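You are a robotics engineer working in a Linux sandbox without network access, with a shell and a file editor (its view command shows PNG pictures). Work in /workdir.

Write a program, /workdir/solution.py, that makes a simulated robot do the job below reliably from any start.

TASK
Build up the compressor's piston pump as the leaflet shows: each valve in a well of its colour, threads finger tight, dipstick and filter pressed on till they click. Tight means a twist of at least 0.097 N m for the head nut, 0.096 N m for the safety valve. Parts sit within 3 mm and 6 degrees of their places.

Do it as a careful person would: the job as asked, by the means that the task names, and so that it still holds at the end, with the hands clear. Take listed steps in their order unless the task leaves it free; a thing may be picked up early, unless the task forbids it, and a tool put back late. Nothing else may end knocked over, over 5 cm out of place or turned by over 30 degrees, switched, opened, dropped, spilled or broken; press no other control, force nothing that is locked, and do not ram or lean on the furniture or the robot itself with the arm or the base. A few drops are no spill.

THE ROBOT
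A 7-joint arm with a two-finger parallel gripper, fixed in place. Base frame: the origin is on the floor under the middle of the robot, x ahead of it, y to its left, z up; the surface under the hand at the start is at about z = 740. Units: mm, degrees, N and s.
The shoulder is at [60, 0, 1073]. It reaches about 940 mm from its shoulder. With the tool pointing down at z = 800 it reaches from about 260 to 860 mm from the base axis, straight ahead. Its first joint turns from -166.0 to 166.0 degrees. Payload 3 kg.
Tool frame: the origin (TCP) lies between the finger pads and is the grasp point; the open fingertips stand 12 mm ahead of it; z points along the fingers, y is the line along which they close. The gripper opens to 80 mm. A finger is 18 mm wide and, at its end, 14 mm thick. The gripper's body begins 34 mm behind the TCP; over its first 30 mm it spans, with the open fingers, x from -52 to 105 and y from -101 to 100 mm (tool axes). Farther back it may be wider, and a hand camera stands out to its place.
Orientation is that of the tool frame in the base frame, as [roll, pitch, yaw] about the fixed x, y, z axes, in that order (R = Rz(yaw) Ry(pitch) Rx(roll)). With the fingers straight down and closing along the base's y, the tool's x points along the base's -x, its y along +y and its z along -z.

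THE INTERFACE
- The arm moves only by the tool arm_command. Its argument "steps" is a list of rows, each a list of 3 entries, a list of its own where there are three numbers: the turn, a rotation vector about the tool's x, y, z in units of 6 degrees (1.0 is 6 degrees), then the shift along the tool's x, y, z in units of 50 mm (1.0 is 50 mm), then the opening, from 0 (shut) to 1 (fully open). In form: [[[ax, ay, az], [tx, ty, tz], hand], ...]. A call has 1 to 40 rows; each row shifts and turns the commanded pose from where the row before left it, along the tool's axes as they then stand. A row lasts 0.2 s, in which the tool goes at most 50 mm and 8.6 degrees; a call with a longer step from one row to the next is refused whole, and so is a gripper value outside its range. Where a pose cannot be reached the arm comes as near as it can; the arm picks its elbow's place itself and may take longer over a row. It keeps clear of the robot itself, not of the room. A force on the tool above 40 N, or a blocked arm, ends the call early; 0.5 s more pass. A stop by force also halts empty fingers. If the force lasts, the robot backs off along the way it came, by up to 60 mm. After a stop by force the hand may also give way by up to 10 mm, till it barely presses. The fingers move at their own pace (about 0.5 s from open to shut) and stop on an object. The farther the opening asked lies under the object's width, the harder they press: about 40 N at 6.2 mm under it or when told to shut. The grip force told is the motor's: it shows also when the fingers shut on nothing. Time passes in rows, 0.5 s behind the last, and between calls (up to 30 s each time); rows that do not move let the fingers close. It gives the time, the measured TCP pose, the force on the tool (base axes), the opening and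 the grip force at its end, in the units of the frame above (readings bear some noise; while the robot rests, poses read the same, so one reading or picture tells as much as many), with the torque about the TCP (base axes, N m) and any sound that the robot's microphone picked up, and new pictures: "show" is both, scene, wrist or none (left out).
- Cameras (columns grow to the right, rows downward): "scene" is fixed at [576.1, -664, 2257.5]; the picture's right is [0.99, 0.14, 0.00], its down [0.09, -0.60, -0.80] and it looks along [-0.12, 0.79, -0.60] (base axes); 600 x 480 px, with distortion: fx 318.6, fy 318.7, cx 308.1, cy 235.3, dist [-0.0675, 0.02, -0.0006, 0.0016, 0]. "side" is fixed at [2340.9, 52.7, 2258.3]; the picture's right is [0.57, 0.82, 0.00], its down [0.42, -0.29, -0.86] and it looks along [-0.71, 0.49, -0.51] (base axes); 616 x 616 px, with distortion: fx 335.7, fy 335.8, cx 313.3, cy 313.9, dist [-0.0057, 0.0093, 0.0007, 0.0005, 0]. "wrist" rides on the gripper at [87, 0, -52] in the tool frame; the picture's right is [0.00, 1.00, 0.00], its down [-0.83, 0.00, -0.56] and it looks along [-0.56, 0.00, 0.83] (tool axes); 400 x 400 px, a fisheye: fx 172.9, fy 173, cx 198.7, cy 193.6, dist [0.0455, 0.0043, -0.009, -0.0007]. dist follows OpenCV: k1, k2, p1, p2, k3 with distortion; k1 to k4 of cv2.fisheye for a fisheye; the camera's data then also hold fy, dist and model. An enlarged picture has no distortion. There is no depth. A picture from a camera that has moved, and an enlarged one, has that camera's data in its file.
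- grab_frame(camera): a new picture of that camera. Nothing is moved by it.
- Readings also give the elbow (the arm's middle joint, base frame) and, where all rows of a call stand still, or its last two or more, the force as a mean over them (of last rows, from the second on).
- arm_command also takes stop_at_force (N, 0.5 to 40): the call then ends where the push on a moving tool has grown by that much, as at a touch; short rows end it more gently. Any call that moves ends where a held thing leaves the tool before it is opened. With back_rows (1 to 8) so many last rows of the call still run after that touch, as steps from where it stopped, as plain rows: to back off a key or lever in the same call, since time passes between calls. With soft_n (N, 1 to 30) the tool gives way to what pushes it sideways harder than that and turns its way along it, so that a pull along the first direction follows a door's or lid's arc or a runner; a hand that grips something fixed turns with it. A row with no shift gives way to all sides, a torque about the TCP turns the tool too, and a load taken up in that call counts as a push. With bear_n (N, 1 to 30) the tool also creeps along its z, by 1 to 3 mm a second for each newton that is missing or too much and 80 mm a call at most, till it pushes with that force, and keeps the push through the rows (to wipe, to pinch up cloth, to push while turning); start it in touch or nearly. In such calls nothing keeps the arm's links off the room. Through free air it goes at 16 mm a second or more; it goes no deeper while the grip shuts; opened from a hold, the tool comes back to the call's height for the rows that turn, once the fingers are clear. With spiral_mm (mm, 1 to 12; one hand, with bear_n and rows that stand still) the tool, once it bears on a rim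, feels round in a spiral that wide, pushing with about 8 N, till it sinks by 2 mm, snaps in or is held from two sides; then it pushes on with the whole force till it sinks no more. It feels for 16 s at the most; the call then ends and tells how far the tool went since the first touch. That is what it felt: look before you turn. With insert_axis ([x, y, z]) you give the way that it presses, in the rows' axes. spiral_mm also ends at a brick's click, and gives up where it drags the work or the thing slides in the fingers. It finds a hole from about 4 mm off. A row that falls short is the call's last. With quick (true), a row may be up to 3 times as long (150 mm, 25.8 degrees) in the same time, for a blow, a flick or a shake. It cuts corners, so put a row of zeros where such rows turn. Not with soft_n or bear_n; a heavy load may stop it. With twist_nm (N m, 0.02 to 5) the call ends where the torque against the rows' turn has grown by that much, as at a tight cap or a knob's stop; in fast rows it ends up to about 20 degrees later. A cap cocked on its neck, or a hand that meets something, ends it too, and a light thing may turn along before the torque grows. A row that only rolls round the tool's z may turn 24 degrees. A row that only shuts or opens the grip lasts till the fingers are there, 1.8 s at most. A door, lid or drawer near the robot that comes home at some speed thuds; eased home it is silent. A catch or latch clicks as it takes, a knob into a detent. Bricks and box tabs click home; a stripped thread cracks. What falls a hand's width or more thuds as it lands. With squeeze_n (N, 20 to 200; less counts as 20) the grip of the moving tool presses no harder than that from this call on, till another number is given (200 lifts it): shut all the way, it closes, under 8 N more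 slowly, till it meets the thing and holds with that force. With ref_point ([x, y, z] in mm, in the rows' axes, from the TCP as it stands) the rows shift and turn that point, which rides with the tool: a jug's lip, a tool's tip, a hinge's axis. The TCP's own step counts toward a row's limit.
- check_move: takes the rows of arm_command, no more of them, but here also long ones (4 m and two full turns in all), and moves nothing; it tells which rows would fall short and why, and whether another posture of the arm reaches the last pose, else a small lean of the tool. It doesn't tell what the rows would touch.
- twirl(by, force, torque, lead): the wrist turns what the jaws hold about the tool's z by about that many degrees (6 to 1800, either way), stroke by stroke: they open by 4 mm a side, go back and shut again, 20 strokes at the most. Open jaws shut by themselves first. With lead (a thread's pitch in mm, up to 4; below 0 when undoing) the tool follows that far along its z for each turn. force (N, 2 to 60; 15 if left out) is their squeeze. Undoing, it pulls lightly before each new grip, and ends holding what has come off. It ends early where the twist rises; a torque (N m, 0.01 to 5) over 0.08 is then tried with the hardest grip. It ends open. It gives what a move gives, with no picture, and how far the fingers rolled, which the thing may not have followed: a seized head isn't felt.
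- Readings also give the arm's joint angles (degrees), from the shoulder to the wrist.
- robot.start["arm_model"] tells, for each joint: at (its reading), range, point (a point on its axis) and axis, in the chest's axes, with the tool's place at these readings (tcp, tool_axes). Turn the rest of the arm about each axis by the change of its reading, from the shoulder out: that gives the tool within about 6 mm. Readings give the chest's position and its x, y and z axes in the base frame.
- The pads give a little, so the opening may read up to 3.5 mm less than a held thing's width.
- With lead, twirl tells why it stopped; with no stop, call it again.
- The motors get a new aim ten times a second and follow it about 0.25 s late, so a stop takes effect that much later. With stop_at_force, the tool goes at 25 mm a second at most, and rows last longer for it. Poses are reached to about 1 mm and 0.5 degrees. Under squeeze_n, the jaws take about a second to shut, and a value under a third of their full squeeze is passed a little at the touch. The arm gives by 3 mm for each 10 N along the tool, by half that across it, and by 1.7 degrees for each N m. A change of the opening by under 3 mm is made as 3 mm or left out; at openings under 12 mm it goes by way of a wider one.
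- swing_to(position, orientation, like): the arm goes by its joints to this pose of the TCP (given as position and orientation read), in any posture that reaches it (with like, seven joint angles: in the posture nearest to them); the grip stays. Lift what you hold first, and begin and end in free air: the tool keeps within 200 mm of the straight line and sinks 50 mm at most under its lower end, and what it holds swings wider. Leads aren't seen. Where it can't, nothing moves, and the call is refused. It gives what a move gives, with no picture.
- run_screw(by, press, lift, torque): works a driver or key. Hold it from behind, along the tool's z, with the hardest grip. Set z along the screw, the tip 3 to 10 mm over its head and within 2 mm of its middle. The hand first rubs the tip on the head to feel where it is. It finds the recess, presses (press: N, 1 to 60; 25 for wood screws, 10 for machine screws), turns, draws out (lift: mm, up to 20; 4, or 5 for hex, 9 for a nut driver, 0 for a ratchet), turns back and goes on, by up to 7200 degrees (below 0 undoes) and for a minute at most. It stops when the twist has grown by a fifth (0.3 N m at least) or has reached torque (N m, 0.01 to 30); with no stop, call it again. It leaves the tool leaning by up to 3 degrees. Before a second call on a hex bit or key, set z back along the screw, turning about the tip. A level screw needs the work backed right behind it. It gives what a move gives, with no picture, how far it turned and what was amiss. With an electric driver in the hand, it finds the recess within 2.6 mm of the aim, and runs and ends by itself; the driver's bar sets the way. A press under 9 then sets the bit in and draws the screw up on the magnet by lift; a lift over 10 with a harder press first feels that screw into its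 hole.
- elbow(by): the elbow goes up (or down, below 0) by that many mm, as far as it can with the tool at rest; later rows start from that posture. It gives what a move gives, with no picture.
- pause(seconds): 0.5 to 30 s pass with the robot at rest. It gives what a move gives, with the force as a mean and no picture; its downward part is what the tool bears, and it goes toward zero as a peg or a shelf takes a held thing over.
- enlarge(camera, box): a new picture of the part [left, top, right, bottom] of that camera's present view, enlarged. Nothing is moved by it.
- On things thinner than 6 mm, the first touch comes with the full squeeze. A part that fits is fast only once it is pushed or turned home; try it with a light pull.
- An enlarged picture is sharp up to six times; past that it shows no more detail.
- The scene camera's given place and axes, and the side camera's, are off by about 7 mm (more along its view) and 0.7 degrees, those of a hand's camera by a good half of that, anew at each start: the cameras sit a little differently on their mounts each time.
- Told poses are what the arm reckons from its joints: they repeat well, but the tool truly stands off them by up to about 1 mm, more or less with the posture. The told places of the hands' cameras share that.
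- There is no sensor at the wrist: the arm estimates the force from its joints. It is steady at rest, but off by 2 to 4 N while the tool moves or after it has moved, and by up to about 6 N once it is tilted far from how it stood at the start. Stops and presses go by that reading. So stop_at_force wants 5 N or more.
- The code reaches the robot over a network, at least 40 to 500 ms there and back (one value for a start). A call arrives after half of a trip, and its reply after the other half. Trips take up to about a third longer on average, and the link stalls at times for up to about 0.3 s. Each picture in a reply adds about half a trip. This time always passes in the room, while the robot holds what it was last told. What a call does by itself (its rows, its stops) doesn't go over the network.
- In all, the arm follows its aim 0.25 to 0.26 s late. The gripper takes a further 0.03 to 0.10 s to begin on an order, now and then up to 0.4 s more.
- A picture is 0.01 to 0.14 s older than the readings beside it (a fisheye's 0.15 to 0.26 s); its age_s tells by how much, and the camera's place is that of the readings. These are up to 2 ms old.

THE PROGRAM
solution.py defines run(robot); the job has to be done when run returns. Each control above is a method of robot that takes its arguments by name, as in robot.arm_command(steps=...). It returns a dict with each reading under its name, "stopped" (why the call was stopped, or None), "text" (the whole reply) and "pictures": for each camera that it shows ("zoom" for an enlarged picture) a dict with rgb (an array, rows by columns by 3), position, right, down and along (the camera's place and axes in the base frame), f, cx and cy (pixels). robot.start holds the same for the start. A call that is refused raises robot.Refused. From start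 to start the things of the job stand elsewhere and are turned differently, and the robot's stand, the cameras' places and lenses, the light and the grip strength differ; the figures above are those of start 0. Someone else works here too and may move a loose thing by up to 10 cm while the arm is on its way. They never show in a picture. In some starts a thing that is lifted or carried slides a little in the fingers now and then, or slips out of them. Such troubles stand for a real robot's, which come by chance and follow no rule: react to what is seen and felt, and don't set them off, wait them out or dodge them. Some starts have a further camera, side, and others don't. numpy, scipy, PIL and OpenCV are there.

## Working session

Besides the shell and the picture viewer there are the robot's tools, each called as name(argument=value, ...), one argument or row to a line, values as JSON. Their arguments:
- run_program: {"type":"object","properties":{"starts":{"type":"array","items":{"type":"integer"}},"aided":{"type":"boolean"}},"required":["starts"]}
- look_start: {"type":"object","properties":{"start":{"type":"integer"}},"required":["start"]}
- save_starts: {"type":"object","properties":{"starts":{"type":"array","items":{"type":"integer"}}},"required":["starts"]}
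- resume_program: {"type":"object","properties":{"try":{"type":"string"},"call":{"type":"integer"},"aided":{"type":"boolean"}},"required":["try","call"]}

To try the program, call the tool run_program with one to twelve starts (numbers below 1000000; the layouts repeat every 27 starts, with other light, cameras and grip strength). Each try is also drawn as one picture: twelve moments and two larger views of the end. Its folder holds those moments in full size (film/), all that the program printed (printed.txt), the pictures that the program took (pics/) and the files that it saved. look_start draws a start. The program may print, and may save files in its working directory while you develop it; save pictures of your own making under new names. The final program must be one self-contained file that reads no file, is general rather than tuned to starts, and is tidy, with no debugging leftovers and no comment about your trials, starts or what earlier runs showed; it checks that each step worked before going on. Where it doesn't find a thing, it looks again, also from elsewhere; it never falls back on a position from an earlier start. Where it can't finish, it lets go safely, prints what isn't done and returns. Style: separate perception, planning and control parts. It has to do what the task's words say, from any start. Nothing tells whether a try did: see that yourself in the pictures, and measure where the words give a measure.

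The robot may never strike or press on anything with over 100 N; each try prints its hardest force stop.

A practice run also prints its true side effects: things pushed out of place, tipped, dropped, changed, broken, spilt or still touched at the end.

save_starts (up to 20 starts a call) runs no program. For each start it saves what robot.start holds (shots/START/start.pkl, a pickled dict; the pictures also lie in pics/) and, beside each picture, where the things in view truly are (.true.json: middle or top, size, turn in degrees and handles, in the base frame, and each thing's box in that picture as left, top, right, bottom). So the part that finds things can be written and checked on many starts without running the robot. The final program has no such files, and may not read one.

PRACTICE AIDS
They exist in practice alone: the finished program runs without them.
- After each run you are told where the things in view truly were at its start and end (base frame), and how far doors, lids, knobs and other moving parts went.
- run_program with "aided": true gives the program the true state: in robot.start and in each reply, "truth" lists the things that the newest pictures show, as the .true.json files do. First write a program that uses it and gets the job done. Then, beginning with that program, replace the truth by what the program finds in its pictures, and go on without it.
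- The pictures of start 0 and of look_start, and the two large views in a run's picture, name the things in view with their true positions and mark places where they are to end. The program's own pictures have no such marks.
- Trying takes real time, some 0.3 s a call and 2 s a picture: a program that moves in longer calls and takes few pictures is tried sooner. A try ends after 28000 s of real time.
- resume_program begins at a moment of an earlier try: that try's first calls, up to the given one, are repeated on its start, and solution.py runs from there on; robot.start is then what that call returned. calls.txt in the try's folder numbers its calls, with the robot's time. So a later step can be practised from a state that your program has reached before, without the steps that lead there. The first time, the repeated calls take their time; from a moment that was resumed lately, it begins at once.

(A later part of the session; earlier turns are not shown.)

```bash
cd /workdir; cat dev/x13.py; for s in 3 29 30 42; do echo "== $s"; grep -v "  held" runs/037_start$s/diag.txt | cut -c1-220 | head -50; done
```

```text
def run(robot):
    J=setup(robot); sc,arm,eye,pl,hand,rng=J.scene,J.arm,J.eye,J.planner,J.hand,J.rng
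    for x,y in Scout.ROUND_THE_PUMP:
        if J.scout.overlook(sc.pump.pose@(x,y,0)) is not None: tag('survey')
    steps={s.kind:s for s in J.steps}
    def views(kind,at,known):
        "wide picture, then close ones at the true place"
        p=J.scout.overlook(at)
        T=[t for t in TAP.last_truth if t['name']==NK[kind] and all(np.linalg.norm((o.pose.p-t['centre'])[:2])>6 for o in known)]
        t=min(T,key=lambda t:np.linalg.norm(np.subtract(t['centre'],at)[:2]),default=None)
        tag('wide',kind=kind.name,t=t)
        if t is None or t['centre'][2]<700: return None
        c=np.array(t['centre']); box=c+dots((-1,1),(-1,1),0)*max(t['size'])*.7
        eye.look(box,14); tag('zoom',kind=kind.name,t=t); n=0
        for az in bearing(c-SHOULDER)+np.array([0,100,-70,50,160]):
            for h in (70,130,190):
                R=fingers_down(az); tool=Pose(c+h*Z+(h*.68-52)*heading(az),R)
                if pl.rate(tool,80,least=8): arm.travel(tool); eye.look(box,12); tag('close',kind=kind.name,t=t); n+=1; break
            if n==2: break
        return t
    def pinch(part,t):
        pose=Pose.level((*t['centre'][:2],740),t['yaw'])
        for lean,press in ((0,0),(0,6),(20,3),(35,3)):
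            g=grasps(0,56,(lean,),azimuths=(0,180),floors=(0,))
            r,tool=best_of((pl.rate(g_.at(pose,sc.level+3),67,part),g_.at(pose,sc.level+3)) for g_ in g)
            if tool is None: continue
            arm.opening_aim=67; arm.travel(tool.shifted(20*Z)); arm.move(tool,step=4)
            arm.follow([tool.shifted(-8*Z)],step=.5,stop_at_force=5,rest=1); z0=arm.pose.p[2]
            arm.follow([arm.aim.shifted(-press*.3*Z)],rest=2); f=arm.force.copy()
            arm.set_opening(0,20); w=arm.opening; eye.look(pose@dots((-70,70),(-35,35),0)); tag('pinch')
            try: arm.move(arm.aim.shifted(15*Z),step=3)
            except Trouble as e: diag(e)
            eye.look(pose@dots((-70,70),(-35,35),0)); t=truth_of(part.kind,pose.p) or t
            diag('pinch',lean,press,'touch at',round(z0-(tool.p[2]-3),1),'F',f,'w',w,arm.opening,tshort(t))
            if arm.opening>50: arm.follow([arm.aim.shifted(-13*Z)],step=3,rest=1)
            arm.set_opening(67); arm.move(arm.aim.shifted(30*Z)); eye.look(pose@dots((-70,70),(-35,35),0)); t=truth_of(part.kind,pose.p) or t
            pose=Pose.level((*t['centre'][:2],740),t['yaw'])
        return t
    def drag(part,t,top):
        for opening,force in ((70,6),(70,14)):
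            pose=Pose.level((*t['centre'][:2],740),t['yaw'])
            r,tool=best_of((pl.rate(tool,opening,part),tool) for a in(90,-90) for tool in[Pose(pose.p+(top+14)*Z,fingers_down(pose.yaw+a))])
            if tool is None: return t
            r,d=best_of((sc.room(Body(part.shape,pose.shifted(d)).corners(),50,part)*(pl.rate(tool.shifted(d),opening,part) or 0),d) for a in range(0,360,30) for d in[40*heading(a)])
            arm.opening_aim=opening; arm.travel(tool.shifted(20*Z)); arm.move(tool,step=4)
            arm.follow([tool.shifted(-8*Z)],step=.5,stop_at_force=5,rest=1)
            st=arm.follow([Pose(arm.aim.p+d,turn(15*Z)@arm.aim.R)],step=4,rest=2,bear_n=force); arm.aim=arm.pose; f=arm.force.copy()
            arm.move(arm.aim.shifted(30*Z)); eye.look(pose@dots((-70,70),(-35,35),0)); t2=truth_of(part.kind,pose.p) or t
            diag('drag',part.kind.name,force,'wanted',d[:2].round(),15,'got',np.subtract(t2['centre'],t['centre']),t2['yaw']-t['yaw'],'F',f,st); t=t2
        return t
    parts=[p for p in sc.loose if p.kind in steps]; order=[COPPER_KIND,PLATE_KIND]
    parts.sort(key=lambda p:order.index(p.kind) if p.kind in order else 2+rng.random())
    nuts=0
    for part in parts:
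        step=steps[part.kind]; nuts+=part.kind is NUT_KIND
        if part.kind is NUT_KIND and nuts>3: continue
        try:
            plan=None
            for g in sorted(step.fitting,key=lambda g:g.cost)[:40]:
                r,src=pl.taking(part,g)
                if r: plan=Plan(g,src,src); break
            if not plan: continue
            flat=part.kind in order; places=pl.bare_places(part)
            if not places: continue
            place=max(places[:200],key=lambda q:sc.room(Body(part.shape,q).corners(),70,part)+(0 if flat else 40*rng.random())-abs(radius_of(q.p)-580)/10)
            if not flat and rng.random()<.3: place=sc.pump.pose@Pose((rng.uniform(-120,120),rng.choice([-1,1])*rng.uniform(55,75),-112))
            hand.take(part,plan,step.squeeze); h=8 if flat else rng.uniform(60,140)+70*(np.linalg.norm((place.p-sc.pump.pose.p)[:2])<180)
            if flat:
                r,tool=best_of((pl.rate(tool,67,part),tool) for q in alike(place,180) for tool in[q.shifted(h*Z)@hand.held.inverse()])
            else:
                lean=rng.choice([0,25,50,75,90]) if part.kind not in(MINT_KIND,HEAD_KIND) else rng.choice([0,15,30])
                r,tool=best_of((pl.rate(tool,80,part,15),tool) for a in range(0,360,45) for tool in[Pose((*place.p[:2],740+h+30),fingers_down(a)@turn(lean*Y))])
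            if tool is None: hand.set_down(part.pose); continue
            arm.travel(tool); arm.sounds=''; arm.set_opening(75); hand.part=None; known=[o for o in sc.of_kind(part.kind) if o is not part]; sc.loose.remove(part)
            t=views(part.kind,tool.p,known)
            diag('DROP',part.kind.name,'h %.0f'%h,'lean',0 if flat else lean,t and ('off %.0f'%np.linalg.norm((t['centre']-tool.p)[:2]),'z',t['centre'][2],'tilt',t['tilt']),arm.sounds[:30])
            if t and flat and t['tilt']<2:
                if part.kind is COPPER_KIND: t=pinch(part,t)
                t=drag(part,t,1.5 if part.kind is COPPER_KIND else 10)
            if t:
                c=t['centre']; sh=Shape([block(*t['size'][:2],0,2*(c[2]-740))]) if max(t['size'])>100 else Shape([post(max(t['size'])/2+2,0,2*(c[2]-740)+2)])
                sc.loose.append(Thing(sh,Pose.level((*c[:2],740),t['yaw']),Kind('x',sh,[]))); known=None
                if part.kind.count>1: sc.loose[-1].kind=part.kind
        except (Trouble,robot.Refused) as e:
            diag('trouble',part.kind.name,e)
            try: arm.set_opening(80); hand.part=None; arm.rise()
            except Trouble: return
== 3
[17 21s] pump True (array([424.66, 423.37, 852.61]), np.float64(-44.9)) mount [ 83.54  -4.11 -46.48]
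[17 21s] layout 3
[41 60s]     took ag 0.92 off [ 0.2 -0.   0.7] op 55.8
[41 60s]     way (2, [31]) cpu 0.9
[42 63s]     carried; q [77.9, 27.1, 1.5, 134.5, -2.6, 18.5, -48.5]
[49 72s]     set down
[58 90s]     took ag 0.82 off [ 1.3 -1.1  1. ] op 55.9
[58 90s]     way (2, [37]) cpu 0.9
[59 92s]     carried; q [69.9, 50.3, 0.9, 87.3, -1.1, 42.3, 30.1]
[66 102s]     set down
[75 118s]     took ag 0.89 off [ 0.4 -0.1  1.3] op 15.2
[75 118s]     way (2, [30]) cpu 0.8
[76 121s]     carried; q [21.9, 16.9, -2.3, 156.6, -3.3, 7.4, -37.3]
[83 130s]     set down
[87 142s]    !! take Lost('the dipstick is not where it was')
[87 142s] trouble dipstick the dipstick is not where it was
[97 161s]     took ag 0.82 off [-0.9 -0.8  0.6] op 16.1
[97 161s]     way (2, [74]) cpu 1.5
[98 164s]     carried; q [85.4, 41.4, 0.6, 97.2, -0.2, 41.2, -49.2]
[105 174s]     set down
[109 182s]    !! take Lost('the red valve is not where it was')
[109 182s] trouble red valve the red valve is not where it was
[119 200s]     took ag 0.96 off [ 0.9 -1.   0.7] op 12.4
[119 200s]     way (2, [24]) cpu 0.9
[120 203s]     carried; q [62.5, 24.6, 1.5, 141.9, -2.7, 14.0, 38.6]
[127 213s]     set down
[136 228s]     took ag 0.90 off [-0.1 -0.5  1. ] op 12.5
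[136 228s]     way (2, [25]) cpu 1.1
[137 231s]     carried; q [39.8, 15.3, -0.6, 164.1, -2.0, 1.1, -35.8]
[144 240s]     set down
[153 258s]     took ag 0.84 off [0.6 0.3 0.6] op 55.4
[153 258s]     way (2, [30]) cpu 0.9
[154 261s]     carried; q [70.8, 35.1, 2.7, 118.4, -1.8, 26.4, -55.8]
[161 271s]     set down
== 29
[17 23s] pump True (array([494.71, 495.07, 851.87]), np.float64(-44.7)) mount [ 87.02   0.41 -52.61]
[17 23s] layout 2
[41 62s]     took ag 0.87 off [ 0.1 -0.6  0.2] op 55.8
[57 96s] DROP copper gasket h 8 lean 0 ('off 1', 'z', 741.0, 'tilt', 0) 
[66 113s] it slipped out of the fingers
[67 113s] pinch 0 0 touch at 0.2 F [-1.  -0.1  0.2] w 55.7 41.0 ([589.0, 269.0, 741.0], 121.0, 0)
[80 133s] pinch 0 6 touch at 0.3 F [-2.6 -0.9  3.8] w 55.7 55.7 ([588.0, 269.0, 754.0], 121.0, 0)
[94 155s] pinch 20 3 touch at 0.3 F [-3.  -1.5  2.8] w 55.4 55.4 ([588.0, 269.0, 755.0], 121.0, 1)
[108 179s] pinch 35 3 touch at 0.2 F [-2.5  1.   3.4] w 55.2 55.2 ([589.0, 269.0, 755.0], 121.0, 0)
[120 200s] drag copper gasket 6 wanted [35. 20.] 15 got [25. 13.  0.] 9.0 F [ 0.7 -0.4  5.1] None
[128 216s] drag copper gasket 14 wanted [-35. -20.] 15 got [-28. -17.   0.] 12.0 F [ 0.8  2.4 13.5] None
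[137 234s]     took ag 0.85 off [-0.3  0.5  0.3] op 55.8
[153 267s] DROP valve plate h 8 lean 0 ('off 2', 'z', 745.0, 'tilt', 0) 
[161 283s] drag valve plate 6 wanted [40.  0.] 15 got [25. -5.  0.] 9.0 F [-1.9  2.2  4.7] None
[169 299s] drag valve plate 14 wanted [35. 20.] 15 got [34. 17.  0.] 14.0 F [-5.4 -3.6 14. ] None
[178 320s]     took ag 0.82 off [0.1 0.1 0. ] op 55.4
[178 320s]     way (2, [30]) cpu 1.2
[179 323s]     carried; q [70.9, 48.3, 0.2, 92.1, -0.4, 39.9, 109.7]
[186 332s]     set down
[195 350s]     took ag 0.86 off [1.  0.1 1. ] op 15.4
[195 350s]     way (2, [29]) cpu 1.1
[196 353s]     carried; q [28.9, 48.5, -0.8, 91.9, 0.4, 40.4, -47.6]
[203 362s]     set down
[212 380s]     took ag 0.66 off [-0.1  0.7 -0.8] op 12.8
[212 380s]     way (2, [38]) cpu 0.8
[213 383s]     carried; q [48.8, 26.8, 0.7, 136.3, -3.1, 10.9, -182.6]
[220 392s]     set down
[229 409s]     took ag 0.78 off [0.8 0.8 0.7] op 15.8
[229 409s]     way (2, [29]) cpu 1.5
[230 413s]     carried; q [15.6, 55.6, -0.4, 78.2, -0.1, 47.0, -44.5]
[237 422s]     set down
[246 437s]     took ag 0.93 off [-0.  -0.1  0.4] op 12.5
[246 437s]     way (2, [23]) cpu 0.9
[247 440s]     carried; q [57.4, 35.5, 1.6, 118.7, -1.7, 26.5, 7.5]
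[254 449s]     set down
[263 464s]     took ag 0.95 off [0.3 0.5 0.5] op 35.2
[263 464s]     way (2, [32]) cpu 1.4
[264 467s]     carried; q [14.7, 41.6, 0.1, 105.2, -0.6, 32.5, -44.3]
[271 477s]     set down
[280 492s]     took ag 0.67 off [0.6 0.1 1.1] op 49.3
[280 492s]     way (2, [30]) cpu 1.2
[281 495s]     carried; q [25.4, 26.1, 0.6, 137.1, -1.6, 16.2, -48.6]
[288 504s]     set down
[297 520s]     took ag 0.80 off [0.  0.2 0.2] op 55.8
[297 520s]     way (2, [37]) cpu 1.2
[298 524s]     carried; q [23.9, 65.9, 1.1, 60.8, 0.3, 41.6, -6.4]
[305 532s]     set down
[314 547s]     took ag 0.94 off [0.7 0.2 0.6] op 12.5
[314 547s]     way (2, [23]) cpu 1.4
[315 551s]     carried; q [16.9, 30.3, 0.2, 129.8, -1.9, 20.4, -17.7]
== 30
[17 25s] pump True (array([424.  , 424.23, 852.44]), np.float64(-45.0)) mount [ 85.46  -1.06 -47.86]
[17 25s] layout 3
[41 69s]     took ag 0.94 off [-0.8 -0.4  0.5] op 55.9
[41 69s]     way (2, [30]) cpu 1.1
[42 72s]     carried; q [71.9, 27.4, 6.4, 134.4, -8.9, 18.7, -44.0]
[49 83s]     set down
[58 101s]     took ag 0.84 off [ 0.4 -0.3  0.5] op 56.0
[58 101s]     way (2, [37]) cpu 0.7
[59 104s]     carried; q [69.8, 50.0, 1.2, 87.6, -1.4, 42.4, 30.6]
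[66 116s]     set down
[75 134s]     took ag 0.89 off [ 0.9 -0.3  0. ] op 12.7
[75 134s]     way (2, [24]) cpu 1.1
[76 137s]     carried; q [39.2, 15.8, 0.1, 163.9, -1.6, 0.4, -36.3]
[83 148s]     set down
[92 164s]     took ag 0.83 off [ 0.9 -0.1  1. ] op 15.7
[92 164s]     way (2, [29]) cpu 1.1
[93 167s]     carried; q [22.8, 17.3, -2.8, 156.6, -2.4, 6.5, -38.0]
[100 178s]     set down
[109 194s]     took ag 0.85 off [0.7 0.4 1. ] op 15.7
[109 194s]     way (2, [29]) cpu 1.3
[110 198s]     carried; q [6.1, 27.7, -0.8, 133.5, -0.2, 19.5, -39.8]
[117 209s]     set down
[126 229s]     took ag 0.86 off [-0.6 -0.2  0.3] op 55.1
[126 229s]     way (2, [31]) cpu 1.1
[127 233s]     carried; q [71.4, 34.9, 2.4, 118.5, -2.4, 26.6, -54.8]
[134 244s]     set down
[138 256s]    !! take Lost('the dipstick is not where it was')
[138 256s] trouble dipstick the dipstick is not where it was
[148 276s]     took ag 0.91 off [ 0.5 -0.3  0.4] op 12.7
[148 276s]     way (2, [24]) cpu 0.9
[149 280s]     carried; q [62.5, 24.5, 1.6, 142.1, -3.0, 13.7, 39.9]
[156 290s]     set down
[165 307s]     took ag 0.84 off [ 0.1 -0.2  0.5] op 16.3
[165 307s]     way (2, [74]) cpu 1.3
[166 311s]     carried; q [86.7, 41.4, -0.6, 97.5, 0.8, 40.3, -49.1]
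[173 322s]     set down
== 42
[17 20s] pump True (array([494.55, 354.07, 851.84]), np.float64(-45.0)) mount [ 90.59   0.1  -55.9 ]
[17 20s] layout 15
[41 67s]     took ag 0.90 off [-0.1 -0.3  0.1] op 56.0
[57 96s] DROP copper gasket h 8 lean 0 ('off 1', 'z', 741.0, 'tilt', 0) 
[67 115s] pinch 0 0 touch at 0.1 F [-0.8 -1.4  0. ] w 55.6 55.6 ([734.0, -33.0, 755.0], 0.0, 0)
[81 136s] pinch 0 6 touch at 0.5 F [-0.1 -0.7  2.9] w 55.6 55.6 ([733.0, -34.0, 754.0], 0.0, 0)
[95 158s] pinch 20 3 touch at 0.2 F [1.2 0.4 1.9] w 55.6 55.6 ([733.0, -32.0, 754.0], 0.0, 0)
[109 180s] pinch 35 3 touch at 0.2 F [ 1.5 -0.3  1.3] w 55.6 55.6 ([733.0, -32.0, 755.0], 0.0, 0)
[121 202s] drag copper gasket 6 wanted [ 0. 40.] 15 got [ 2. 26.  0.] 10.0 F [ 0.  -3.4  6.3] None
[129 216s] drag copper gasket 14 wanted [40.  0.] 15 got [31. -3.  0.] 12.0 F [-3.3 -1.6 12.1] None
[138 235s]     took ag 0.86 off [-1.6 -0.4 -0.4] op 56.0
[154 265s] DROP valve plate h 8 lean 0 ('off 1', 'z', 745.0, 'tilt', 0) 
[162 281s] drag valve plate 6 wanted [ 0. 40.] 15 got [ 4. 27.  0.] 8.0 F [-0.8 -2.3  5.4] None
[170 300s] drag valve plate 14 wanted [35. 20.] 15 got [34. 21.  0.] 14.0 F [-5.4 -4.4 14.4] None
[179 317s]     took ag 0.67 off [ 0.8 -0.   0.4] op 18.6
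[179 317s]     way (2, [34]) cpu 0.8
[180 319s]     carried; q [22.1, 37.0, -0.5, 113.8, -0.3, 29.3, -68.4]
[187 328s]     set down
[196 342s]     took ag 0.92 off [0.3 0.6 0.7] op 15.2
[196 342s]     way (2, [28]) cpu 0.9
[197 345s]     carried; q [32.4, 17.2, -1.3, 157.7, -3.0, 4.9, -41.2]
[204 354s]     set down
[213 371s]     took ag 0.82 off [-0.2  2.4 -0.1] op 12.6
[213 371s]     way (2, [23]) cpu 1.5
[214 374s]     carried; q [84.6, 39.8, 0.6, 111.7, -10.5, 25.1, -118.8]
[221 382s]     set down
[230 397s]     took ag 0.78 off [0.7 0.4 0.1] op 16.0
[230 397s]     way (2, [74]) cpu 0.6
[231 400s]     carried; q [61.1, 36.9, 1.5, 105.6, -0.9, 37.0, -48.1]
[238 408s]     set down
[247 423s]     took ag 0.91 off [0.3 0.3 0.8] op 15.6
[247 423s]     way (2, [29]) cpu 1.1
[248 426s]     carried; q [6.5, 44.5, 0.4, 99.8, -1.1, 36.3, -37.6]
[255 434s]     set down
[264 449s]     took ag 0.97 off [ 0.6 -0.2  0.2] op 12.4
[264 449s]     way (2, [23]) cpu 0.8
[265 452s]     carried; q [54.5, 27.4, 1.2, 136.0, -1.0, 16.9, 55.9]
[272 461s]     set down
[281 477s]     took ag 0.86 off [ 1.1 -0.   0.8] op 15.2
[281 477s]     way (2, [29]) cpu 0.8
[282 480s]     carried; q [23.7, 22.4, -0.9, 144.7, -0.6, 13.2, -50.9]
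[289 488s]     set down
[298 502s]     took ag 0.68 off [0.8 1.  0.8] op 49.0
[298 502s]     way (2, [29]) cpu 1.0
[299 505s]     carried; q [10.5, 35.2, 0.9, 118.2, -1.0, 26.7, -47.6]
[306 513s]     set down
[315 532s]     took ag 0.68 off [ 0.3 -0.3 -0.3] op 56.0
[315 532s]     way (2, [35]) cpu 1.0
[316 535s]     carried; q [18.7, 60.2, 0.2, 68.5, 0.0, 51.1, -190.5]
[323 543s]     set down
```

```bash
cd /workdir; grep -h "pinch\|drag" runs/037_start*/diag.txt | cut -c1-150 | sed -n 13,80p; cat src/a_geometry.py src/b_shapes.py
```

```text
[161 282s] drag valve plate 6 wanted [40.  0.] 15 got [22. -4.  0.] 4.0 F [-3.1  1.4  7.3] None
[169 295s] drag valve plate 14 wanted [-20.  35.] 15 got [0. 0. 0.] 0.0 F [-1.3  1.7  2.8] stopped in row 3: the force on the tool passed its limit at
[67 113s] pinch 0 0 touch at 0.2 F [-1.  -0.1  0.2] w 55.7 41.0 ([589.0, 269.0, 741.0], 121.0, 0)
[80 133s] pinch 0 6 touch at 0.3 F [-2.6 -0.9  3.8] w 55.7 55.7 ([588.0, 269.0, 754.0], 121.0, 0)
[94 155s] pinch 20 3 touch at 0.3 F [-3.  -1.5  2.8] w 55.4 55.4 ([588.0, 269.0, 755.0], 121.0, 1)
[108 179s] pinch 35 3 touch at 0.2 F [-2.5  1.   3.4] w 55.2 55.2 ([589.0, 269.0, 755.0], 121.0, 0)
[120 200s] drag copper gasket 6 wanted [35. 20.] 15 got [25. 13.  0.] 9.0 F [ 0.7 -0.4  5.1] None
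[128 216s] drag copper gasket 14 wanted [-35. -20.] 15 got [-28. -17.   0.] 12.0 F [ 0.8  2.4 13.5] None
[161 283s] drag valve plate 6 wanted [40.  0.] 15 got [25. -5.  0.] 9.0 F [-1.9  2.2  4.7] None
[169 299s] drag valve plate 14 wanted [35. 20.] 15 got [34. 17.  0.] 14.0 F [-5.4 -3.6 14. ] None
[67 115s] pinch 0 0 touch at 0.1 F [-0.8 -1.4  0. ] w 55.6 55.6 ([734.0, -33.0, 755.0], 0.0, 0)
[81 136s] pinch 0 6 touch at 0.5 F [-0.1 -0.7  2.9] w 55.6 55.6 ([733.0, -34.0, 754.0], 0.0, 0)
[95 158s] pinch 20 3 touch at 0.2 F [1.2 0.4 1.9] w 55.6 55.6 ([733.0, -32.0, 754.0], 0.0, 0)
[109 180s] pinch 35 3 touch at 0.2 F [ 1.5 -0.3  1.3] w 55.6 55.6 ([733.0, -32.0, 755.0], 0.0, 0)
[121 202s] drag copper gasket 6 wanted [ 0. 40.] 15 got [ 2. 26.  0.] 10.0 F [ 0.  -3.4  6.3] None
[129 216s] drag copper gasket 14 wanted [40.  0.] 15 got [31. -3.  0.] 12.0 F [-3.3 -1.6 12.1] None
[162 281s] drag valve plate 6 wanted [ 0. 40.] 15 got [ 4. 27.  0.] 8.0 F [-0.8 -2.3  5.4] None
[170 300s] drag valve plate 14 wanted [35. 20.] 15 got [34. 21.  0.] 14.0 F [-5.4 -4.4 14.4] None
[67 111s] pinch 0 0 touch at 0.0 F [-0.2  0.4 -1.6] w 55.6 55.6 ([470.0, 238.0, 756.0], -120.0, 0)
[81 133s] pinch 0 6 touch at 0.3 F [-2.3 -0.5  8.4] w 55.6 55.6 ([470.0, 238.0, 754.0], -120.0, 0)
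[95 154s] pinch 20 3 touch at -0.1 F [-0.4  1.   2.6] w 55.2 55.2 ([471.0, 238.0, 754.0], -120.0, 0)
[109 176s] pinch 35 3 touch at 0.0 F [-0.7 -0.2  2. ] w 55.6 55.6 ([472.0, 238.0, 755.0], -120.0, 0)
[121 197s] drag copper gasket 6 wanted [-35.  20.] 15 got [-20.  15.   0.] 10.0 F [ 1.8 -0.9  5.9] None
[129 212s] drag copper gasket 14 wanted [ 35. -20.] 15 got [ 32. -16.   0.] 13.0 F [-3.7  1.8 13.8] None
[67 115s] pinch 0 0 touch at 0.3 F [-0.8  0.7  1.7] w 55.6 55.6 ([27.0, 648.0, 755.0], 120.0, 0)
[81 139s] pinch 0 6 touch at 1.5 F [ 0.7 -1.8  6.1] w 0.0 0.0 ([3.0, 719.0, 741.0], 122.0, 0)
[94 160s] pinch 20 3 touch at -0.2 F [1.6 0.1 7.2] w 55.4 55.4 ([3.0, 719.0, 755.0], 122.0, 0)
[106 183s] drag copper gasket 6 wanted [-40.   0.] 15 got [-11.   2.   0.] 4.0 F [ 5.8 -0.1  5.4] None
[114 199s] drag copper gasket 14 wanted [-40.   0.] 15 got [-28.   1.   0.] 10.0 F [ 4.5  1.1 13. ] None
[147 268s] drag valve plate 6 wanted [ -0. -40.] 15 got [ -1. -12.   0.] 4.0 F [0.3 0.8 7.5] None
[155 284s] drag valve plate 14 wanted [ -0. -40.] 15 got [ -4. -28.   0.] 9.0 F [ 3.3  5.7 14.6] None
[67 119s] pinch 0 0 touch at 0.2 F [ 0.2  0.2 -0.1] w 55.8 55.8 ([253.0, 595.0, 755.0], 150.0, 0)
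[81 140s] pinch 0 6 touch at 0.2 F [ 0.4 -2.1  4.5] w 55.8 39.4 ([253.0, 595.0, 741.0], 150.0, 0)
[94 161s] pinch 20 3 touch at 0.4 F [-1.1 -1.1  2.6] w 55.5 55.5 ([253.0, 594.0, 755.0], 150.0, 0)
[108 183s] pinch 35 3 touch at 0.2 F [-0.6 -1.5  1.3] w 55.5 55.5 ([253.0, 593.0, 754.0], 150.0, 0)
[120 206s] drag copper gasket 6 wanted [20. 35.] 15 got [11. 15.  0.] 7.0 F [-2.5 -2.8  6.1] None
[128 221s] drag copper gasket 14 wanted [-20. -35.] 15 got [-16. -27.   0.] 12.0 F [ 1.8  5.5 12.9] None
[65 111s] pinch 0 0 touch at 0.3 F [-1.4 -1.1  1.5] w 55.7 55.7 ([711.0, 173.0, 756.0], 60.0, 0)
[79 134s] pinch 0 6 touch at 0.3 F [ 0.2 -1.6  3.7] w 55.7 55.7 ([712.0, 173.0, 754.0], 60.0, 0)
[93 158s] pinch 20 3 touch at 0.2 F [ 0.4 -0.8  0.7] w 55.2 55.2 ([713.0, 172.0, 754.0], 60.0, 0)
[107 181s] pinch 35 3 touch at -0.0 F [ 1.5 -1.2  1.6] w 55.4 55.4 ([713.0, 171.0, 755.0], 60.0, 0)
[119 206s] drag copper gasket 6 wanted [ -0. -40.] 15 got [  0. -25.   0.] 10.0 F [-3.  -0.8  6.6] None
[127 222s] drag copper gasket 14 wanted [ -0. -40.] 15 got [  1. -33.   0.] 12.0 F [-1.2  0.2 15.5] None
"""Builds up the compressor's piston pump as its leaflet shows.

The file has five parts: geometry, the models of the parts, perception, planning, control and
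the job itself. Lengths are in mm, angles in degrees and forces in N.
"""
import copy
import functools
import itertools
from dataclasses import dataclass, field

import cv2
import numpy as np
from scipy.ndimage import maximum_filter1d, minimum_filter1d
from scipy.spatial.transform import Rotation

# ======================================================================================
# Geometry
# ======================================================================================

X, Y, Z = np.eye(3)


def turn(vector):
    """The rotation matrix of a rotation vector in degrees."""
    return Rotation.from_rotvec(vector, degrees=True).as_matrix()


def turn_vector(matrix):
    return Rotation.from_matrix(matrix).as_rotvec(degrees=True)


def unit(vector):
    return vector / np.maximum(np.linalg.norm(vector, axis=-1, keepdims=True), 1e-9)


def heading(angle):
    """The level unit vector at this angle from the base's x."""
    return np.array([np.cos(np.radians(angle)), np.sin(np.radians(angle)), 0.0])


def bearing(vector):
    return np.degrees(np.arctan2(vector[1], vector[0]))


def wrap(angle, period=360.0):
    return (angle + period / 2) % period - period / 2


def swing(start, end):
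    """The shortest rotation vector that takes one unit vector to another."""
    normal = np.cross(start, end)
    return unit(normal) * np.degrees(np.arctan2(np.linalg.norm(normal), start @ end))


def fingers_down(azimuth):
    """The tool's axes with the fingers straight down and the hand camera facing that way."""
    return turn(azimuth * Z) @ np.diag([-1.0, 1.0, -1.0])


class Pose:
    """A rigid placement. With @ it places another pose, or points."""

    def __init__(self, position=(0, 0, 0), axes=None):
        self.p = np.array(position, float)
        self.R = np.eye(3) if axes is None else np.array(axes, float)

    @classmethod
    def level(cls, position, yaw):
        return cls(position, turn(yaw * Z))

    def __matmul__(self, other):
        if isinstance(other, Pose):
            return Pose(self.R @ other.p + self.p, self.R @ other.R)
        return np.asarray(other, float) @ self.R.T + self.p

    def inverse(self):
        return Pose(-self.R.T @ self.p, self.R.T)

    def shifted(self, offset):
        """This pose moved along the axes that it is given in."""
        return Pose(self.p + offset, self.R)

    def nudged(self, step):
        """This pose moved along its own axes (step[:3]) and turned about them (step[3:])."""
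        return self @ Pose(step[:3], turn(step[3:]))

    def angle_to(self, other):
        return np.linalg.norm(turn_vector(self.R.T @ other.R))

    @property
    def yaw(self):
        return bearing(self.R[:, 0])

    @property
    def tilt(self):
        return np.degrees(np.arccos(np.clip(self.R[2, 2], -1, 1)))


# ======================================================================================
# Shapes: the room that things take and the edges that they show
# ======================================================================================

BRIGHT, DARK, EITHER = 1, -1, 0  # how the inside of an edge looks against its outside


class Solid:
    """A box, or the upright cylinder that fills it."""

    def __init__(self, low, high, is_round=False):
        low, high = np.minimum(low, high).astype(float), np.maximum(low, high).astype(float)
        self.middle, self.half, self.is_round = (low + high) / 2, (high - low) / 2, is_round

    def hides(self, points, eye):
        """Tells for each point whether this solid stands between it and the eye."""
        half = np.maximum(self.half - 0.35, 0.05)
        start, ray = points - self.middle, eye - points
        ray = np.where(np.abs(ray) < 1e-9, 1e-9, ray)
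        one, other = (-half - start) / ray, (half - start) / ray
        enter, leave = np.minimum(one, other).max(1), np.maximum(one, other).min(1)
        if self.is_round:
            square = (ray[:, :2] ** 2).sum(1)
            nearest = -(ray[:, :2] * start[:, :2]).sum(1) / square
            miss = ((start[:, :2] + nearest[:, None] * ray[:, :2]) ** 2).sum(1)
            chord = np.sqrt(np.maximum(half[0] ** 2 - miss, 0) / square)
            enter, leave = np.maximum(enter, nearest - chord), np.minimum(leave, nearest + chord)
        return np.maximum(enter, 0) < np.minimum(leave, 1)

    def distance(self, points):
        """How far each point lies outside (above 0) or inside (below 0)."""
        offset = points - self.middle
        gap = np.abs(offset) - self.half
        if self.is_round:
            gap = np.c_[np.hypot(offset[:, 0], offset[:, 1]) - self.half[0], gap[:, 2]]
        return np.linalg.norm(np.maximum(gap, 0), axis=1) + np.minimum(gap.max(1), 0)

    def skin(self, spacing):
        """Points all over the surface."""
        counts = np.maximum(np.ceil(2 * self.half / spacing), 1).astype(int) + 1
        points = np.stack(np.meshgrid(*[np.linspace(-1, 1, n) for n in counts]), -1).reshape(-1, 3)
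        points = points[np.abs(points).max(1) == 1]
        if self.is_round:
            points[:, :2] = unit(points[:, :2]) * np.abs(points[:, :2]).max(1, keepdims=True)
        return self.middle + points * self.half


def block(length, width, bottom, top, x=0.0, y=0.0):
    return Solid((x - length / 2, y - width / 2, bottom), (x + length / 2, y + width / 2, top))


def post(radius, bottom, top, x=0.0, y=0.0):
    return Solid((x - radius, y - radius, bottom), (x + radius, y + radius, top), is_round=True)


def segment(start, end, look=EITHER, spacing=2.0):
    """Samples of a straight edge: rows of point, direction and look. Its inside is to the left."""
    start, end = np.array(start, float), np.array(end, float)
    count = max(3, int(np.linalg.norm(end - start) / spacing))
    along = (np.arange(count)[:, None] + 0.5) / count
    return np.c_[start + along * (end - start), np.tile([*unit(end - start), look], (count, 1))]


def ring(radius, z, look=EITHER, x=0.0, y=0.0):
    """Samples of a level circle."""
    angles = np.linspace(0, 2 * np.pi, int(16 + 2.5 * radius), endpoint=False)
    cos, sin, one = np.cos(angles), np.sin(angles), np.ones_like(angles)
    return np.c_[x + radius * cos, y + radius * sin, z * one, -sin, cos, 0 * one, look * one]


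def polygon(corners, z, look=EITHER, cut=0.0, spacing=2.0):
    """Samples of a level polygon's sides, less a cut at each corner."""
    corners = np.c_[corners, np.full(len(corners), z)]
    return np.vstack([segment(a + cut * unit(b - a), b - cut * unit(b - a), look, spacing)
                      for a, b in zip(corners, np.roll(corners, -1, 0))])


def rectangle(length, width, z, look=EITHER, cut=0.5, x=0.0, y=0.0):
    corners = np.array([(1, 1), (-1, 1), (-1, -1), (1, -1)]) * (length / 2, width / 2) + (x, y)
    return polygon(corners, z, look, cut, spacing=2.5)


def hexagon(across_flats, z, look=EITHER):
    corners = [heading(a)[:2] * across_flats / np.sqrt(3) for a in range(0, 360, 60)]
    return polygon(corners, z, look, cut=0.6, spacing=0.8)


class Shape:
    """Solids, the edges on them, and the posts among them whose flanks show as edges too."""

    def __init__(self, solids, edges=(), flanks=()):
        self.solids, self.flanks = list(solids), list(flanks)
        self.edges = np.vstack([np.zeros((0, 7)), *edges])
        self.low = np.min([solid.middle - solid.half for solid in self.solids], axis=0)
        self.high = np.max([solid.middle + solid.half for solid in self.solids], axis=0)
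        self.radius = np.linalg.norm(np.maximum(-self.low, self.high))

    def edges_from(self, eye):
        edges = [self.edges]
        for flank in self.flanks:
            toward = (eye - flank.middle) * (1, 1, 0)
            angle = np.degrees(np.arccos(min(1.0, flank.half[0] / np.linalg.norm(toward))))
            for side in (1, -1):
                middle = flank.middle + flank.half[0] * heading(bearing(toward) + side * angle)
                reach = side * (flank.half[2] - 0.5) * Z
                edges.append(segment(middle - reach, middle + reach, spacing=1.0))
        return np.vstack(edges)

    def skin(self, spacing):
        return np.vstack([solid.skin(spacing) for solid in self.solids])


@dataclass(eq=False)
class Body:
    """A shape at a place."""
    shape: Shape
    pose: Pose

    def hides(self, points, eye):
        local = self.pose.inverse()
        points, eye = local @ points, local @ eye
        return np.any([solid.hides(points, eye) for solid in self.shape.solids], axis=0)

    def distance(self, points):
        points = self.pose.inverse() @ points
        return np.min([solid.distance(points) for solid in self.shape.solids], axis=0)

    def room(self, points, enough):
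        """The least distance to any of these points, counted no farther than is enough."""
        local = self.pose.inverse() @ points
        near = np.all((local > self.shape.low - enough) & (local < self.shape.high + enough), axis=1)
        return min(enough, self.distance(points[near]).min()) if near.any() else enough

    def corners(self):
        return self.pose @ self.shape.skin(np.inf)
```

```bash
cd /workdir; cat src/c_models.py src/c_q_kinds.py
```

```text
# ======================================================================================
# Models: the hand, the pump and its parts
# ======================================================================================

SHOULDER = np.array([60.0, 0.0, 1073.0])
FINGERTIP = 12.0  # how far the fingertips stand ahead of the TCP
FULL_OPENING = 80.0
PALM = [Solid((-13, -97, -34), (13, 97, -37)), Solid((-17, -101, -37), (17, 101, -44)),
        Solid((-20, -102, -44), (20, 102, -64)),
        Solid((-25, -100, -64), (25, 100, -90)), Solid((-31, -98, -90), (31, 104, -116)),
        Solid((-52, -17, -45), (-20, 17, -84)), Solid((-38, -88, -116), (38, 100, -150)),
        post(46, -230, -116)]
CAMERA = [Body(Shape([block(25, 26, -12.5, 12.5)]), Pose((92.5, 0, -68), turn(-34 * Y))),
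          Body(Shape([block(60, 10, -5, 5)]), Pose((54, 0, -85), turn(-20 * Y)))]
# In the wrist's frame z is the axis of the sixth joint, and x points along the forearm.
WRIST_SKIN = np.vstack([post(50, -46, 128).skin(8), Solid((0, -35, 55), (170, 35, 122)).skin(10),
                        post(56, 120, 330).skin(12)[:, ::-1]])


def hand_shape(opening):
    """The hand in the tool's frame. Its edges are those of the dark pads on the light fingers."""
    solids, edges = [], []
    for side in (1, -1):
        def across(y):
            return side * (opening / 2 + y)
        solids += [Solid((-9, across(0), -6), (9, across(14), FINGERTIP)),
                   Solid((-10, across(8.5), -15), (10, across(20), -6)),
                   Solid((-10.5, across(12), -34), (10.5, across(26), -15))]
        for start, end, look in (((8.75, across(9.37), -5), (8.75, across(9.37), 9), DARK),
                                 ((-6.7, across(8.2), -6), (5.7, across(8.2), -6), DARK),
                                 ((8.75, across(8.4), -6), (8.75, across(2), -6), EITHER),
                                 ((-8.8, across(1), -6), (-8.8, across(7.4), -6), EITHER),
                                 ((8.75, across(13), 9.05), (8.75, across(1), 9.05), EITHER)):
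            edges.append(segment(*(start, end)[::side], look, spacing=0.8))
    return Shape(solids + PALM, edges)


@functools.lru_cache
def hand_skin(opening):
    """Points all over the hand and its camera, in the tool's frame."""
    return np.vstack([solid.skin(7 if solid in PALM else 3) for solid in hand_shape(opening).solids]
                     + [body.pose @ body.shape.skin(4) for body in CAMERA])


# The pump's frame: the origin is the middle of the deck, x points at the dipstick's hole.
# A part's frame has the pump's axes when it is fitted, and its origin in its underside.
DECK_HEIGHT = 112.0
STUDS = [(56.0, -19.0), (-51.0, 19.0), (-56.0, -19.0), (51.0, 19.0)]
STUD_TOP = 48.8
OIL_HOLE = (97.3, 0.0, -56.7)
WELLS = [(x, y) for y in (12.5, -12.5) for x in (20.0, -20.0)]
BOSS, SPIGOT = 24.0, -17.0


def slab(height, edges, solids=()):
    """One of the layers that go over the four studs."""
    holes = [ring(4.3, height, DARK, x, y) for x, y in STUDS]
    return Shape([block(132, 56, 0, height), *solids],
                 [rectangle(132.2, 56.3, height, cut=9), *holes, *edges])


def turned(posts, edges, solids=()):
    """A part made of posts, given as radius, bottom and top, one upon the other."""
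    posts = [post(*sizes) for sizes in posts]
    return Shape([*posts, *solids], edges, flanks=posts)


PUMP = Shape(
    [block(132, 56, -8, -0.7), block(138, 66, -47, -8), block(150, 76, -105.5, -47),
     block(245, 125, -DECK_HEIGHT, -105.5), block(36, 42, -105.5, OIL_HOLE[2], x=93.5),
     block(34, 60, -105.5, -56, x=-92), block(34, 44, -105.5, -42, x=-92),
     block(22, 10, -105.5, -76, 48, -42),
     *[post(8, -105.5, -100, x, y) for x in (-108, 108) for y in (-49, 49)],
     *[post(4, 0, STUD_TOP - 1.3, x, y) for x, y in STUDS]],
    [rectangle(132.2, 56.3, -0.7, cut=10), ring(5.9, OIL_HOLE[2], DARK, x=OIL_HOLE[0]),
     *[ring(17.9, -0.7, DARK, x) for x in (-20, 20)],
     *[ring(2.7, STUD_TOP, EITHER, x, y) for x, y in STUDS]])
COPPER_GASKET = slab(1.5, [ring(17.7, 1.5, EITHER, x) for x in (-20, 20)])
HEAD_GASKET = slab(1.5, [rectangle(67.5, 22.3, 1.5, EITHER, 2, y=y) for y in (-12.7, 12.7)])
VALVE_PLATE = slab(10, [*[ring(11, 10, DARK, x, y) for x, y in WELLS],
                        *[rectangle(9.8, 11.8, 10, EITHER, 1, 1.9 * x, y) for x, y in WELLS]])
HEAD = slab(26, [ring(9.8, 39.2, EITHER, BOSS), ring(5.15, 39.2, DARK, BOSS),
                 ring(4.25, 54.2, DARK, SPIGOT), ring(5.7, 54.2, EITHER, SPIGOT)],
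            [post(10, 26, 39.2, BOSS), post(12, 26, 41.5, SPIGOT), post(7, 41.5, 53.5, SPIGOT)])
VALVE = turned([(10, 0, 5.8), (8.5, 5.8, 13.5)],
               [ring(10, 0), ring(10, 5.8), ring(8.5, 5.8), ring(8.5, 13.5), ring(2.65, 15.05)])
NUT = Shape([post(6.5, 0, 10)], [hexagon(12.7, 0), hexagon(12.15, 10), ring(4.3, 10, DARK)])
SAFETY_VALVE = turned([(6.45, 22, 37.8), (3.4, 37.8, 43.5)],
                      [hexagon(17, 10), hexagon(17, 21.8), ring(6.45, 37.8), ring(3.3, 44)],
                      [post(5, 0, 10), post(8.5, 10, 21.8)])
DIPSTICK = turned([(1.85, -35, -11), (5.15, -7.5, 0), (10, 0, 4.1), (7, 4.1, 38)],
                  [ring(1, -35.8), ring(3, -10.8), ring(10, 0), ring(10, 4.1), ring(7, 38), ring(5.1, 40)])
FILTER_BASE = Shape([post(25, 0, 4.3), post(21.9, 4.3, 10.7), post(9, 4.3, 18)],
                    [ring(25, 0), ring(25, 4.3), ring(21.9, 10.7), ring(20, 10.7, DARK),
                     ring(9, 18, BRIGHT), ring(7.2, 18, DARK)])
ELEMENT = Shape([post(18, 0, 22)], [ring(18, 0), ring(18, 22, BRIGHT), ring(10.65, 22, DARK)])
COVER = turned([(24.9, 0, 28)],
               [ring(24.8, 0), ring(25, 28), ring(16, 28.3, BRIGHT), ring(11.8, 28.3, DARK)])
BLOCK = Shape([block(48, 116, 0, 40)])
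GASKET_REST = Shape([block(14, 96, -14, -0.5, x) for x in (-43, 43)])
LEAFLET = Shape([*[block(436, 206 - 11 * k, 22 * k, 22 * k + 22, y=97 + 5.5 * k) for k in range(12)],
                 block(1500, 20, 0, 450, y=200)])  # with the bench's backboard behind it

# Each paint is a range of log(red / green), log(blue / green) and log(brightness), taken
# against the bench's own colour.
PAINTS = {
    "bench": ((-0.12, 0.13), (-0.15, 0.10), (-1.2, 0.42)),
    "mint": ((-0.35, 0.02), (-0.12, 0.12), (0.30, 2)),
    "copper": ((0.40, 2), (-2, -0.22), (-0.2, 2)),
    "wood": ((0.32, 0.65), (-0.24, 0.05), (-0.8, 0.5)),
    "brass": ((0.10, 0.70), (-2, -0.12), (-0.6, 2)),
    "gilt": ((0.20, 2), (-2, -0.14), (-0.6, 2)),
    "yellow": ((0.15, 0.50), (-2, -0.40), (-0.3, 2)),
    "blue": ((-2, 0.14), (0.30, 2), (-1.2, 2)),
    "red": ((0.52, 3), (-0.10, 0.45), (-1.2, 2)),
    "light": ((0.12, 0.34), (0.00, 0.29), (0.15, 2)),
    "grey": ((0.12, 0.34), (0.04, 0.29), (-2, 2)),
    "dusky": ((0.11, 0.36), (0.04, 0.29), (-2, 0.10)),
    "steel": ((-0.05, 0.34), (-0.05, 0.29), (0.05, 2)),
    "dark": ((-2, 2), (-2, 2), (-4, -0.25)),
    "unlit": ((-2, 2), (-2, 2), (-4, 0.25)),
}


def dots(xs, ys, z):
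    return np.array([(x, y, z) for x in xs for y in ys], float)


def circle(radius, z, x=0.0, y=0.0):
    return np.array([radius * heading(angle) + (x, y, z) for angle in range(0, 360, 30)])


def margin(length, width, z):
    return rectangle(length, width, z)[::6, :3]


def leaflet_look(side):
    """One lower corner of the leaflet."""
    along, rise = side * np.arange(204, 0, -25), np.array([(0, 0.53 * z, z) for z in (10, 30, 50)])
    return [("light", dots(along, [3], 6)), ("bench", dots(along, [-7], 0)),
            ("light", rise + side * 205 * X), ("bench", rise + side * 219 * X)]


@dataclass(eq=False)
class Kind:
    """A sort of thing: its shape, and how it looks and lies when it is on the bench.

    A look is a list of paints, each with the points that have it. These points and the resting
    pose are given in a level frame on the bench. The thing is the same after a turn by period.
    """
    name: str
    shape: Shape
    looks: list
    count: int = 1
    period: float = 360.0
    resting: Pose = field(default_factory=Pose)

    @property
    def has_heading(self):
        return self.period == 360 or self.resting.tilt > 1

    def spread(self, reach, yaw):
        """How far a resting thing may be from a guess that is good to this reach and yaw."""
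        lying = self.resting.tilt > 1
        return reach, reach, 4 if lying else 1, 0, 10 * lying, yaw if self.period or lying else 0


ROUND = 0.0
SLAB_ENDS = dots((-44, 44, -62, 62), (-7, 0, 7), 0)
PUMP_KIND = Kind("pump", PUMP, [[
    ("red", circle(11, 55.3, x=OIL_HOLE[0])), ("dark", circle(2.5, 55.3, x=OIL_HOLE[0])),
    ("grey", dots((-60, -44, 0, 44, 60), (-24, -8, 8, 24), 111.3)),
    ("grey", dots((-119, 119), (-58, 58), 6.5)), ("bench", margin(266, 146, 3))]],
    resting=Pose(DECK_HEIGHT * Z))
LEAFLET_KIND = Kind("leaflet", LEAFLET, [leaflet_look(1), leaflet_look(-1)])
BLOCK_KIND = Kind("drilled block", BLOCK, [[
    ("wood", dots((0, -19, 19), (0, -53, -16, 16, 53), 40)), ("bench", margin(70, 138, 35))]])
COPPER_KIND = Kind("copper gasket", COPPER_GASKET, [[
    ("copper", SLAB_ENDS + 15.5 * Z), ("copper", dots((-20, 0, 20), (-24, 24), 15.5)),
    ("unlit", dots((-26, -14, 14, 26), (-8, 8), 15.5)), ("bench", margin(146, 70, 15))]],
    resting=Pose(14 * Z))
MINT_KIND = Kind("head gasket", HEAD_GASKET, [[
    ("mint", SLAB_ENDS + 15.5 * Z), ("mint", dots((-40, 40), (-23, 23), 15.5)),
    ("unlit", dots((-26, 0, 26), (-12, 12), 15.5)), ("bench", margin(146, 70, 15))]],
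    resting=Pose(14 * Z))
PLATE_KIND = Kind("valve plate", VALVE_PLATE, [[
    ("blue", dots((38, -38, 28, -28, 12, -12), [12.5], 10)),
    ("red", dots((38, -38, 28, -28, 12, -12), [-12.5], 10)),
    ("light", dots((-62, -49, 0, 49, 62), (-7, 7), 10)), ("bench", margin(150, 74, 8))]])
HEAD_KIND = Kind("cylinder head", HEAD, [[
    ("light", SLAB_ENDS + 26 * Z), ("light", dots((-42, 42), (-24, 24), 26)),
    ("grey", dots((-34, -20, 5, 20, 36), (-19, -13, 13, 19), 26)),
    ("light", circle(7.5, 39.2, x=BOSS)), ("bench", margin(152, 76, 20))]])
VALVE_KINDS = {colour: Kind(f"{colour} valve", VALVE, [[
    (colour, circle(6.2, 13.5)), ("bench", circle(19, 7))]], count=2, period=ROUND)
    for colour in ("blue", "red")}
NUT_KIND = Kind("head nut", NUT, [[
    ("brass", circle(5.4, 10)), ("dark", circle(1.2, 9)), ("bench", circle(13.5, 5))]],
    count=4, period=60)
SAFETY_KIND = Kind("safety valve", SAFETY_VALVE, [[
    ("gilt", np.vstack([dots([0], [0], z) for z in range(72, 42, -3)])), ("brass", circle(7, 48)),
    ("wood", np.vstack([circle(20, 40), circle(16, 40)])), ("bench", circle(50, 30))]],
    period=60, resting=Pose(31 * Z))
DIPSTICK_KIND = Kind("dipstick", DIPSTICK, [[
    ("yellow", dots((-20, -35, -28, -10, -2), (0, -4, 4), 13)),
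    ("yellow", dots((-2, 3, 6), (-2, 2), 13)), ("steel", dots(range(14, 33, 3), [0], 12)),
    ("bench", dots((16, 24, 32), (-7, 7), 8))]],
    period=ROUND, resting=Pose(10.5 * Z, turn(-95 * Y)))
BASE_KIND = Kind("filter base", FILTER_BASE, [[
    ("dusky", circle(14, 6)), ("dark", circle(14, 6)), ("dusky", circle(21, 9)),
    ("bench", circle(33, 5))]], period=ROUND)
ELEMENT_KIND = Kind("filter element", ELEMENT, [[
    ("light", circle(13, 22)), ("light", circle(16.5, 22)), ("unlit", circle(6, 22)),
    ("bench", circle(28, 14))]], period=ROUND)
COVER_KIND = Kind("filter cover", COVER, [[
    ("light", circle(13.9, 28)), ("dusky", circle(20.5, 28)), ("dusky", circle(6, 28)),
    ("bench", circle(35, 18))]], period=ROUND)
BENCH_KINDS = [LEAFLET_KIND, COPPER_KIND, MINT_KIND, PLATE_KIND, HEAD_KIND, SAFETY_KIND, BLOCK_KIND,
               COVER_KIND, BASE_KIND, ELEMENT_KIND, DIPSTICK_KIND, *VALVE_KINDS.values(), NUT_KIND]
```

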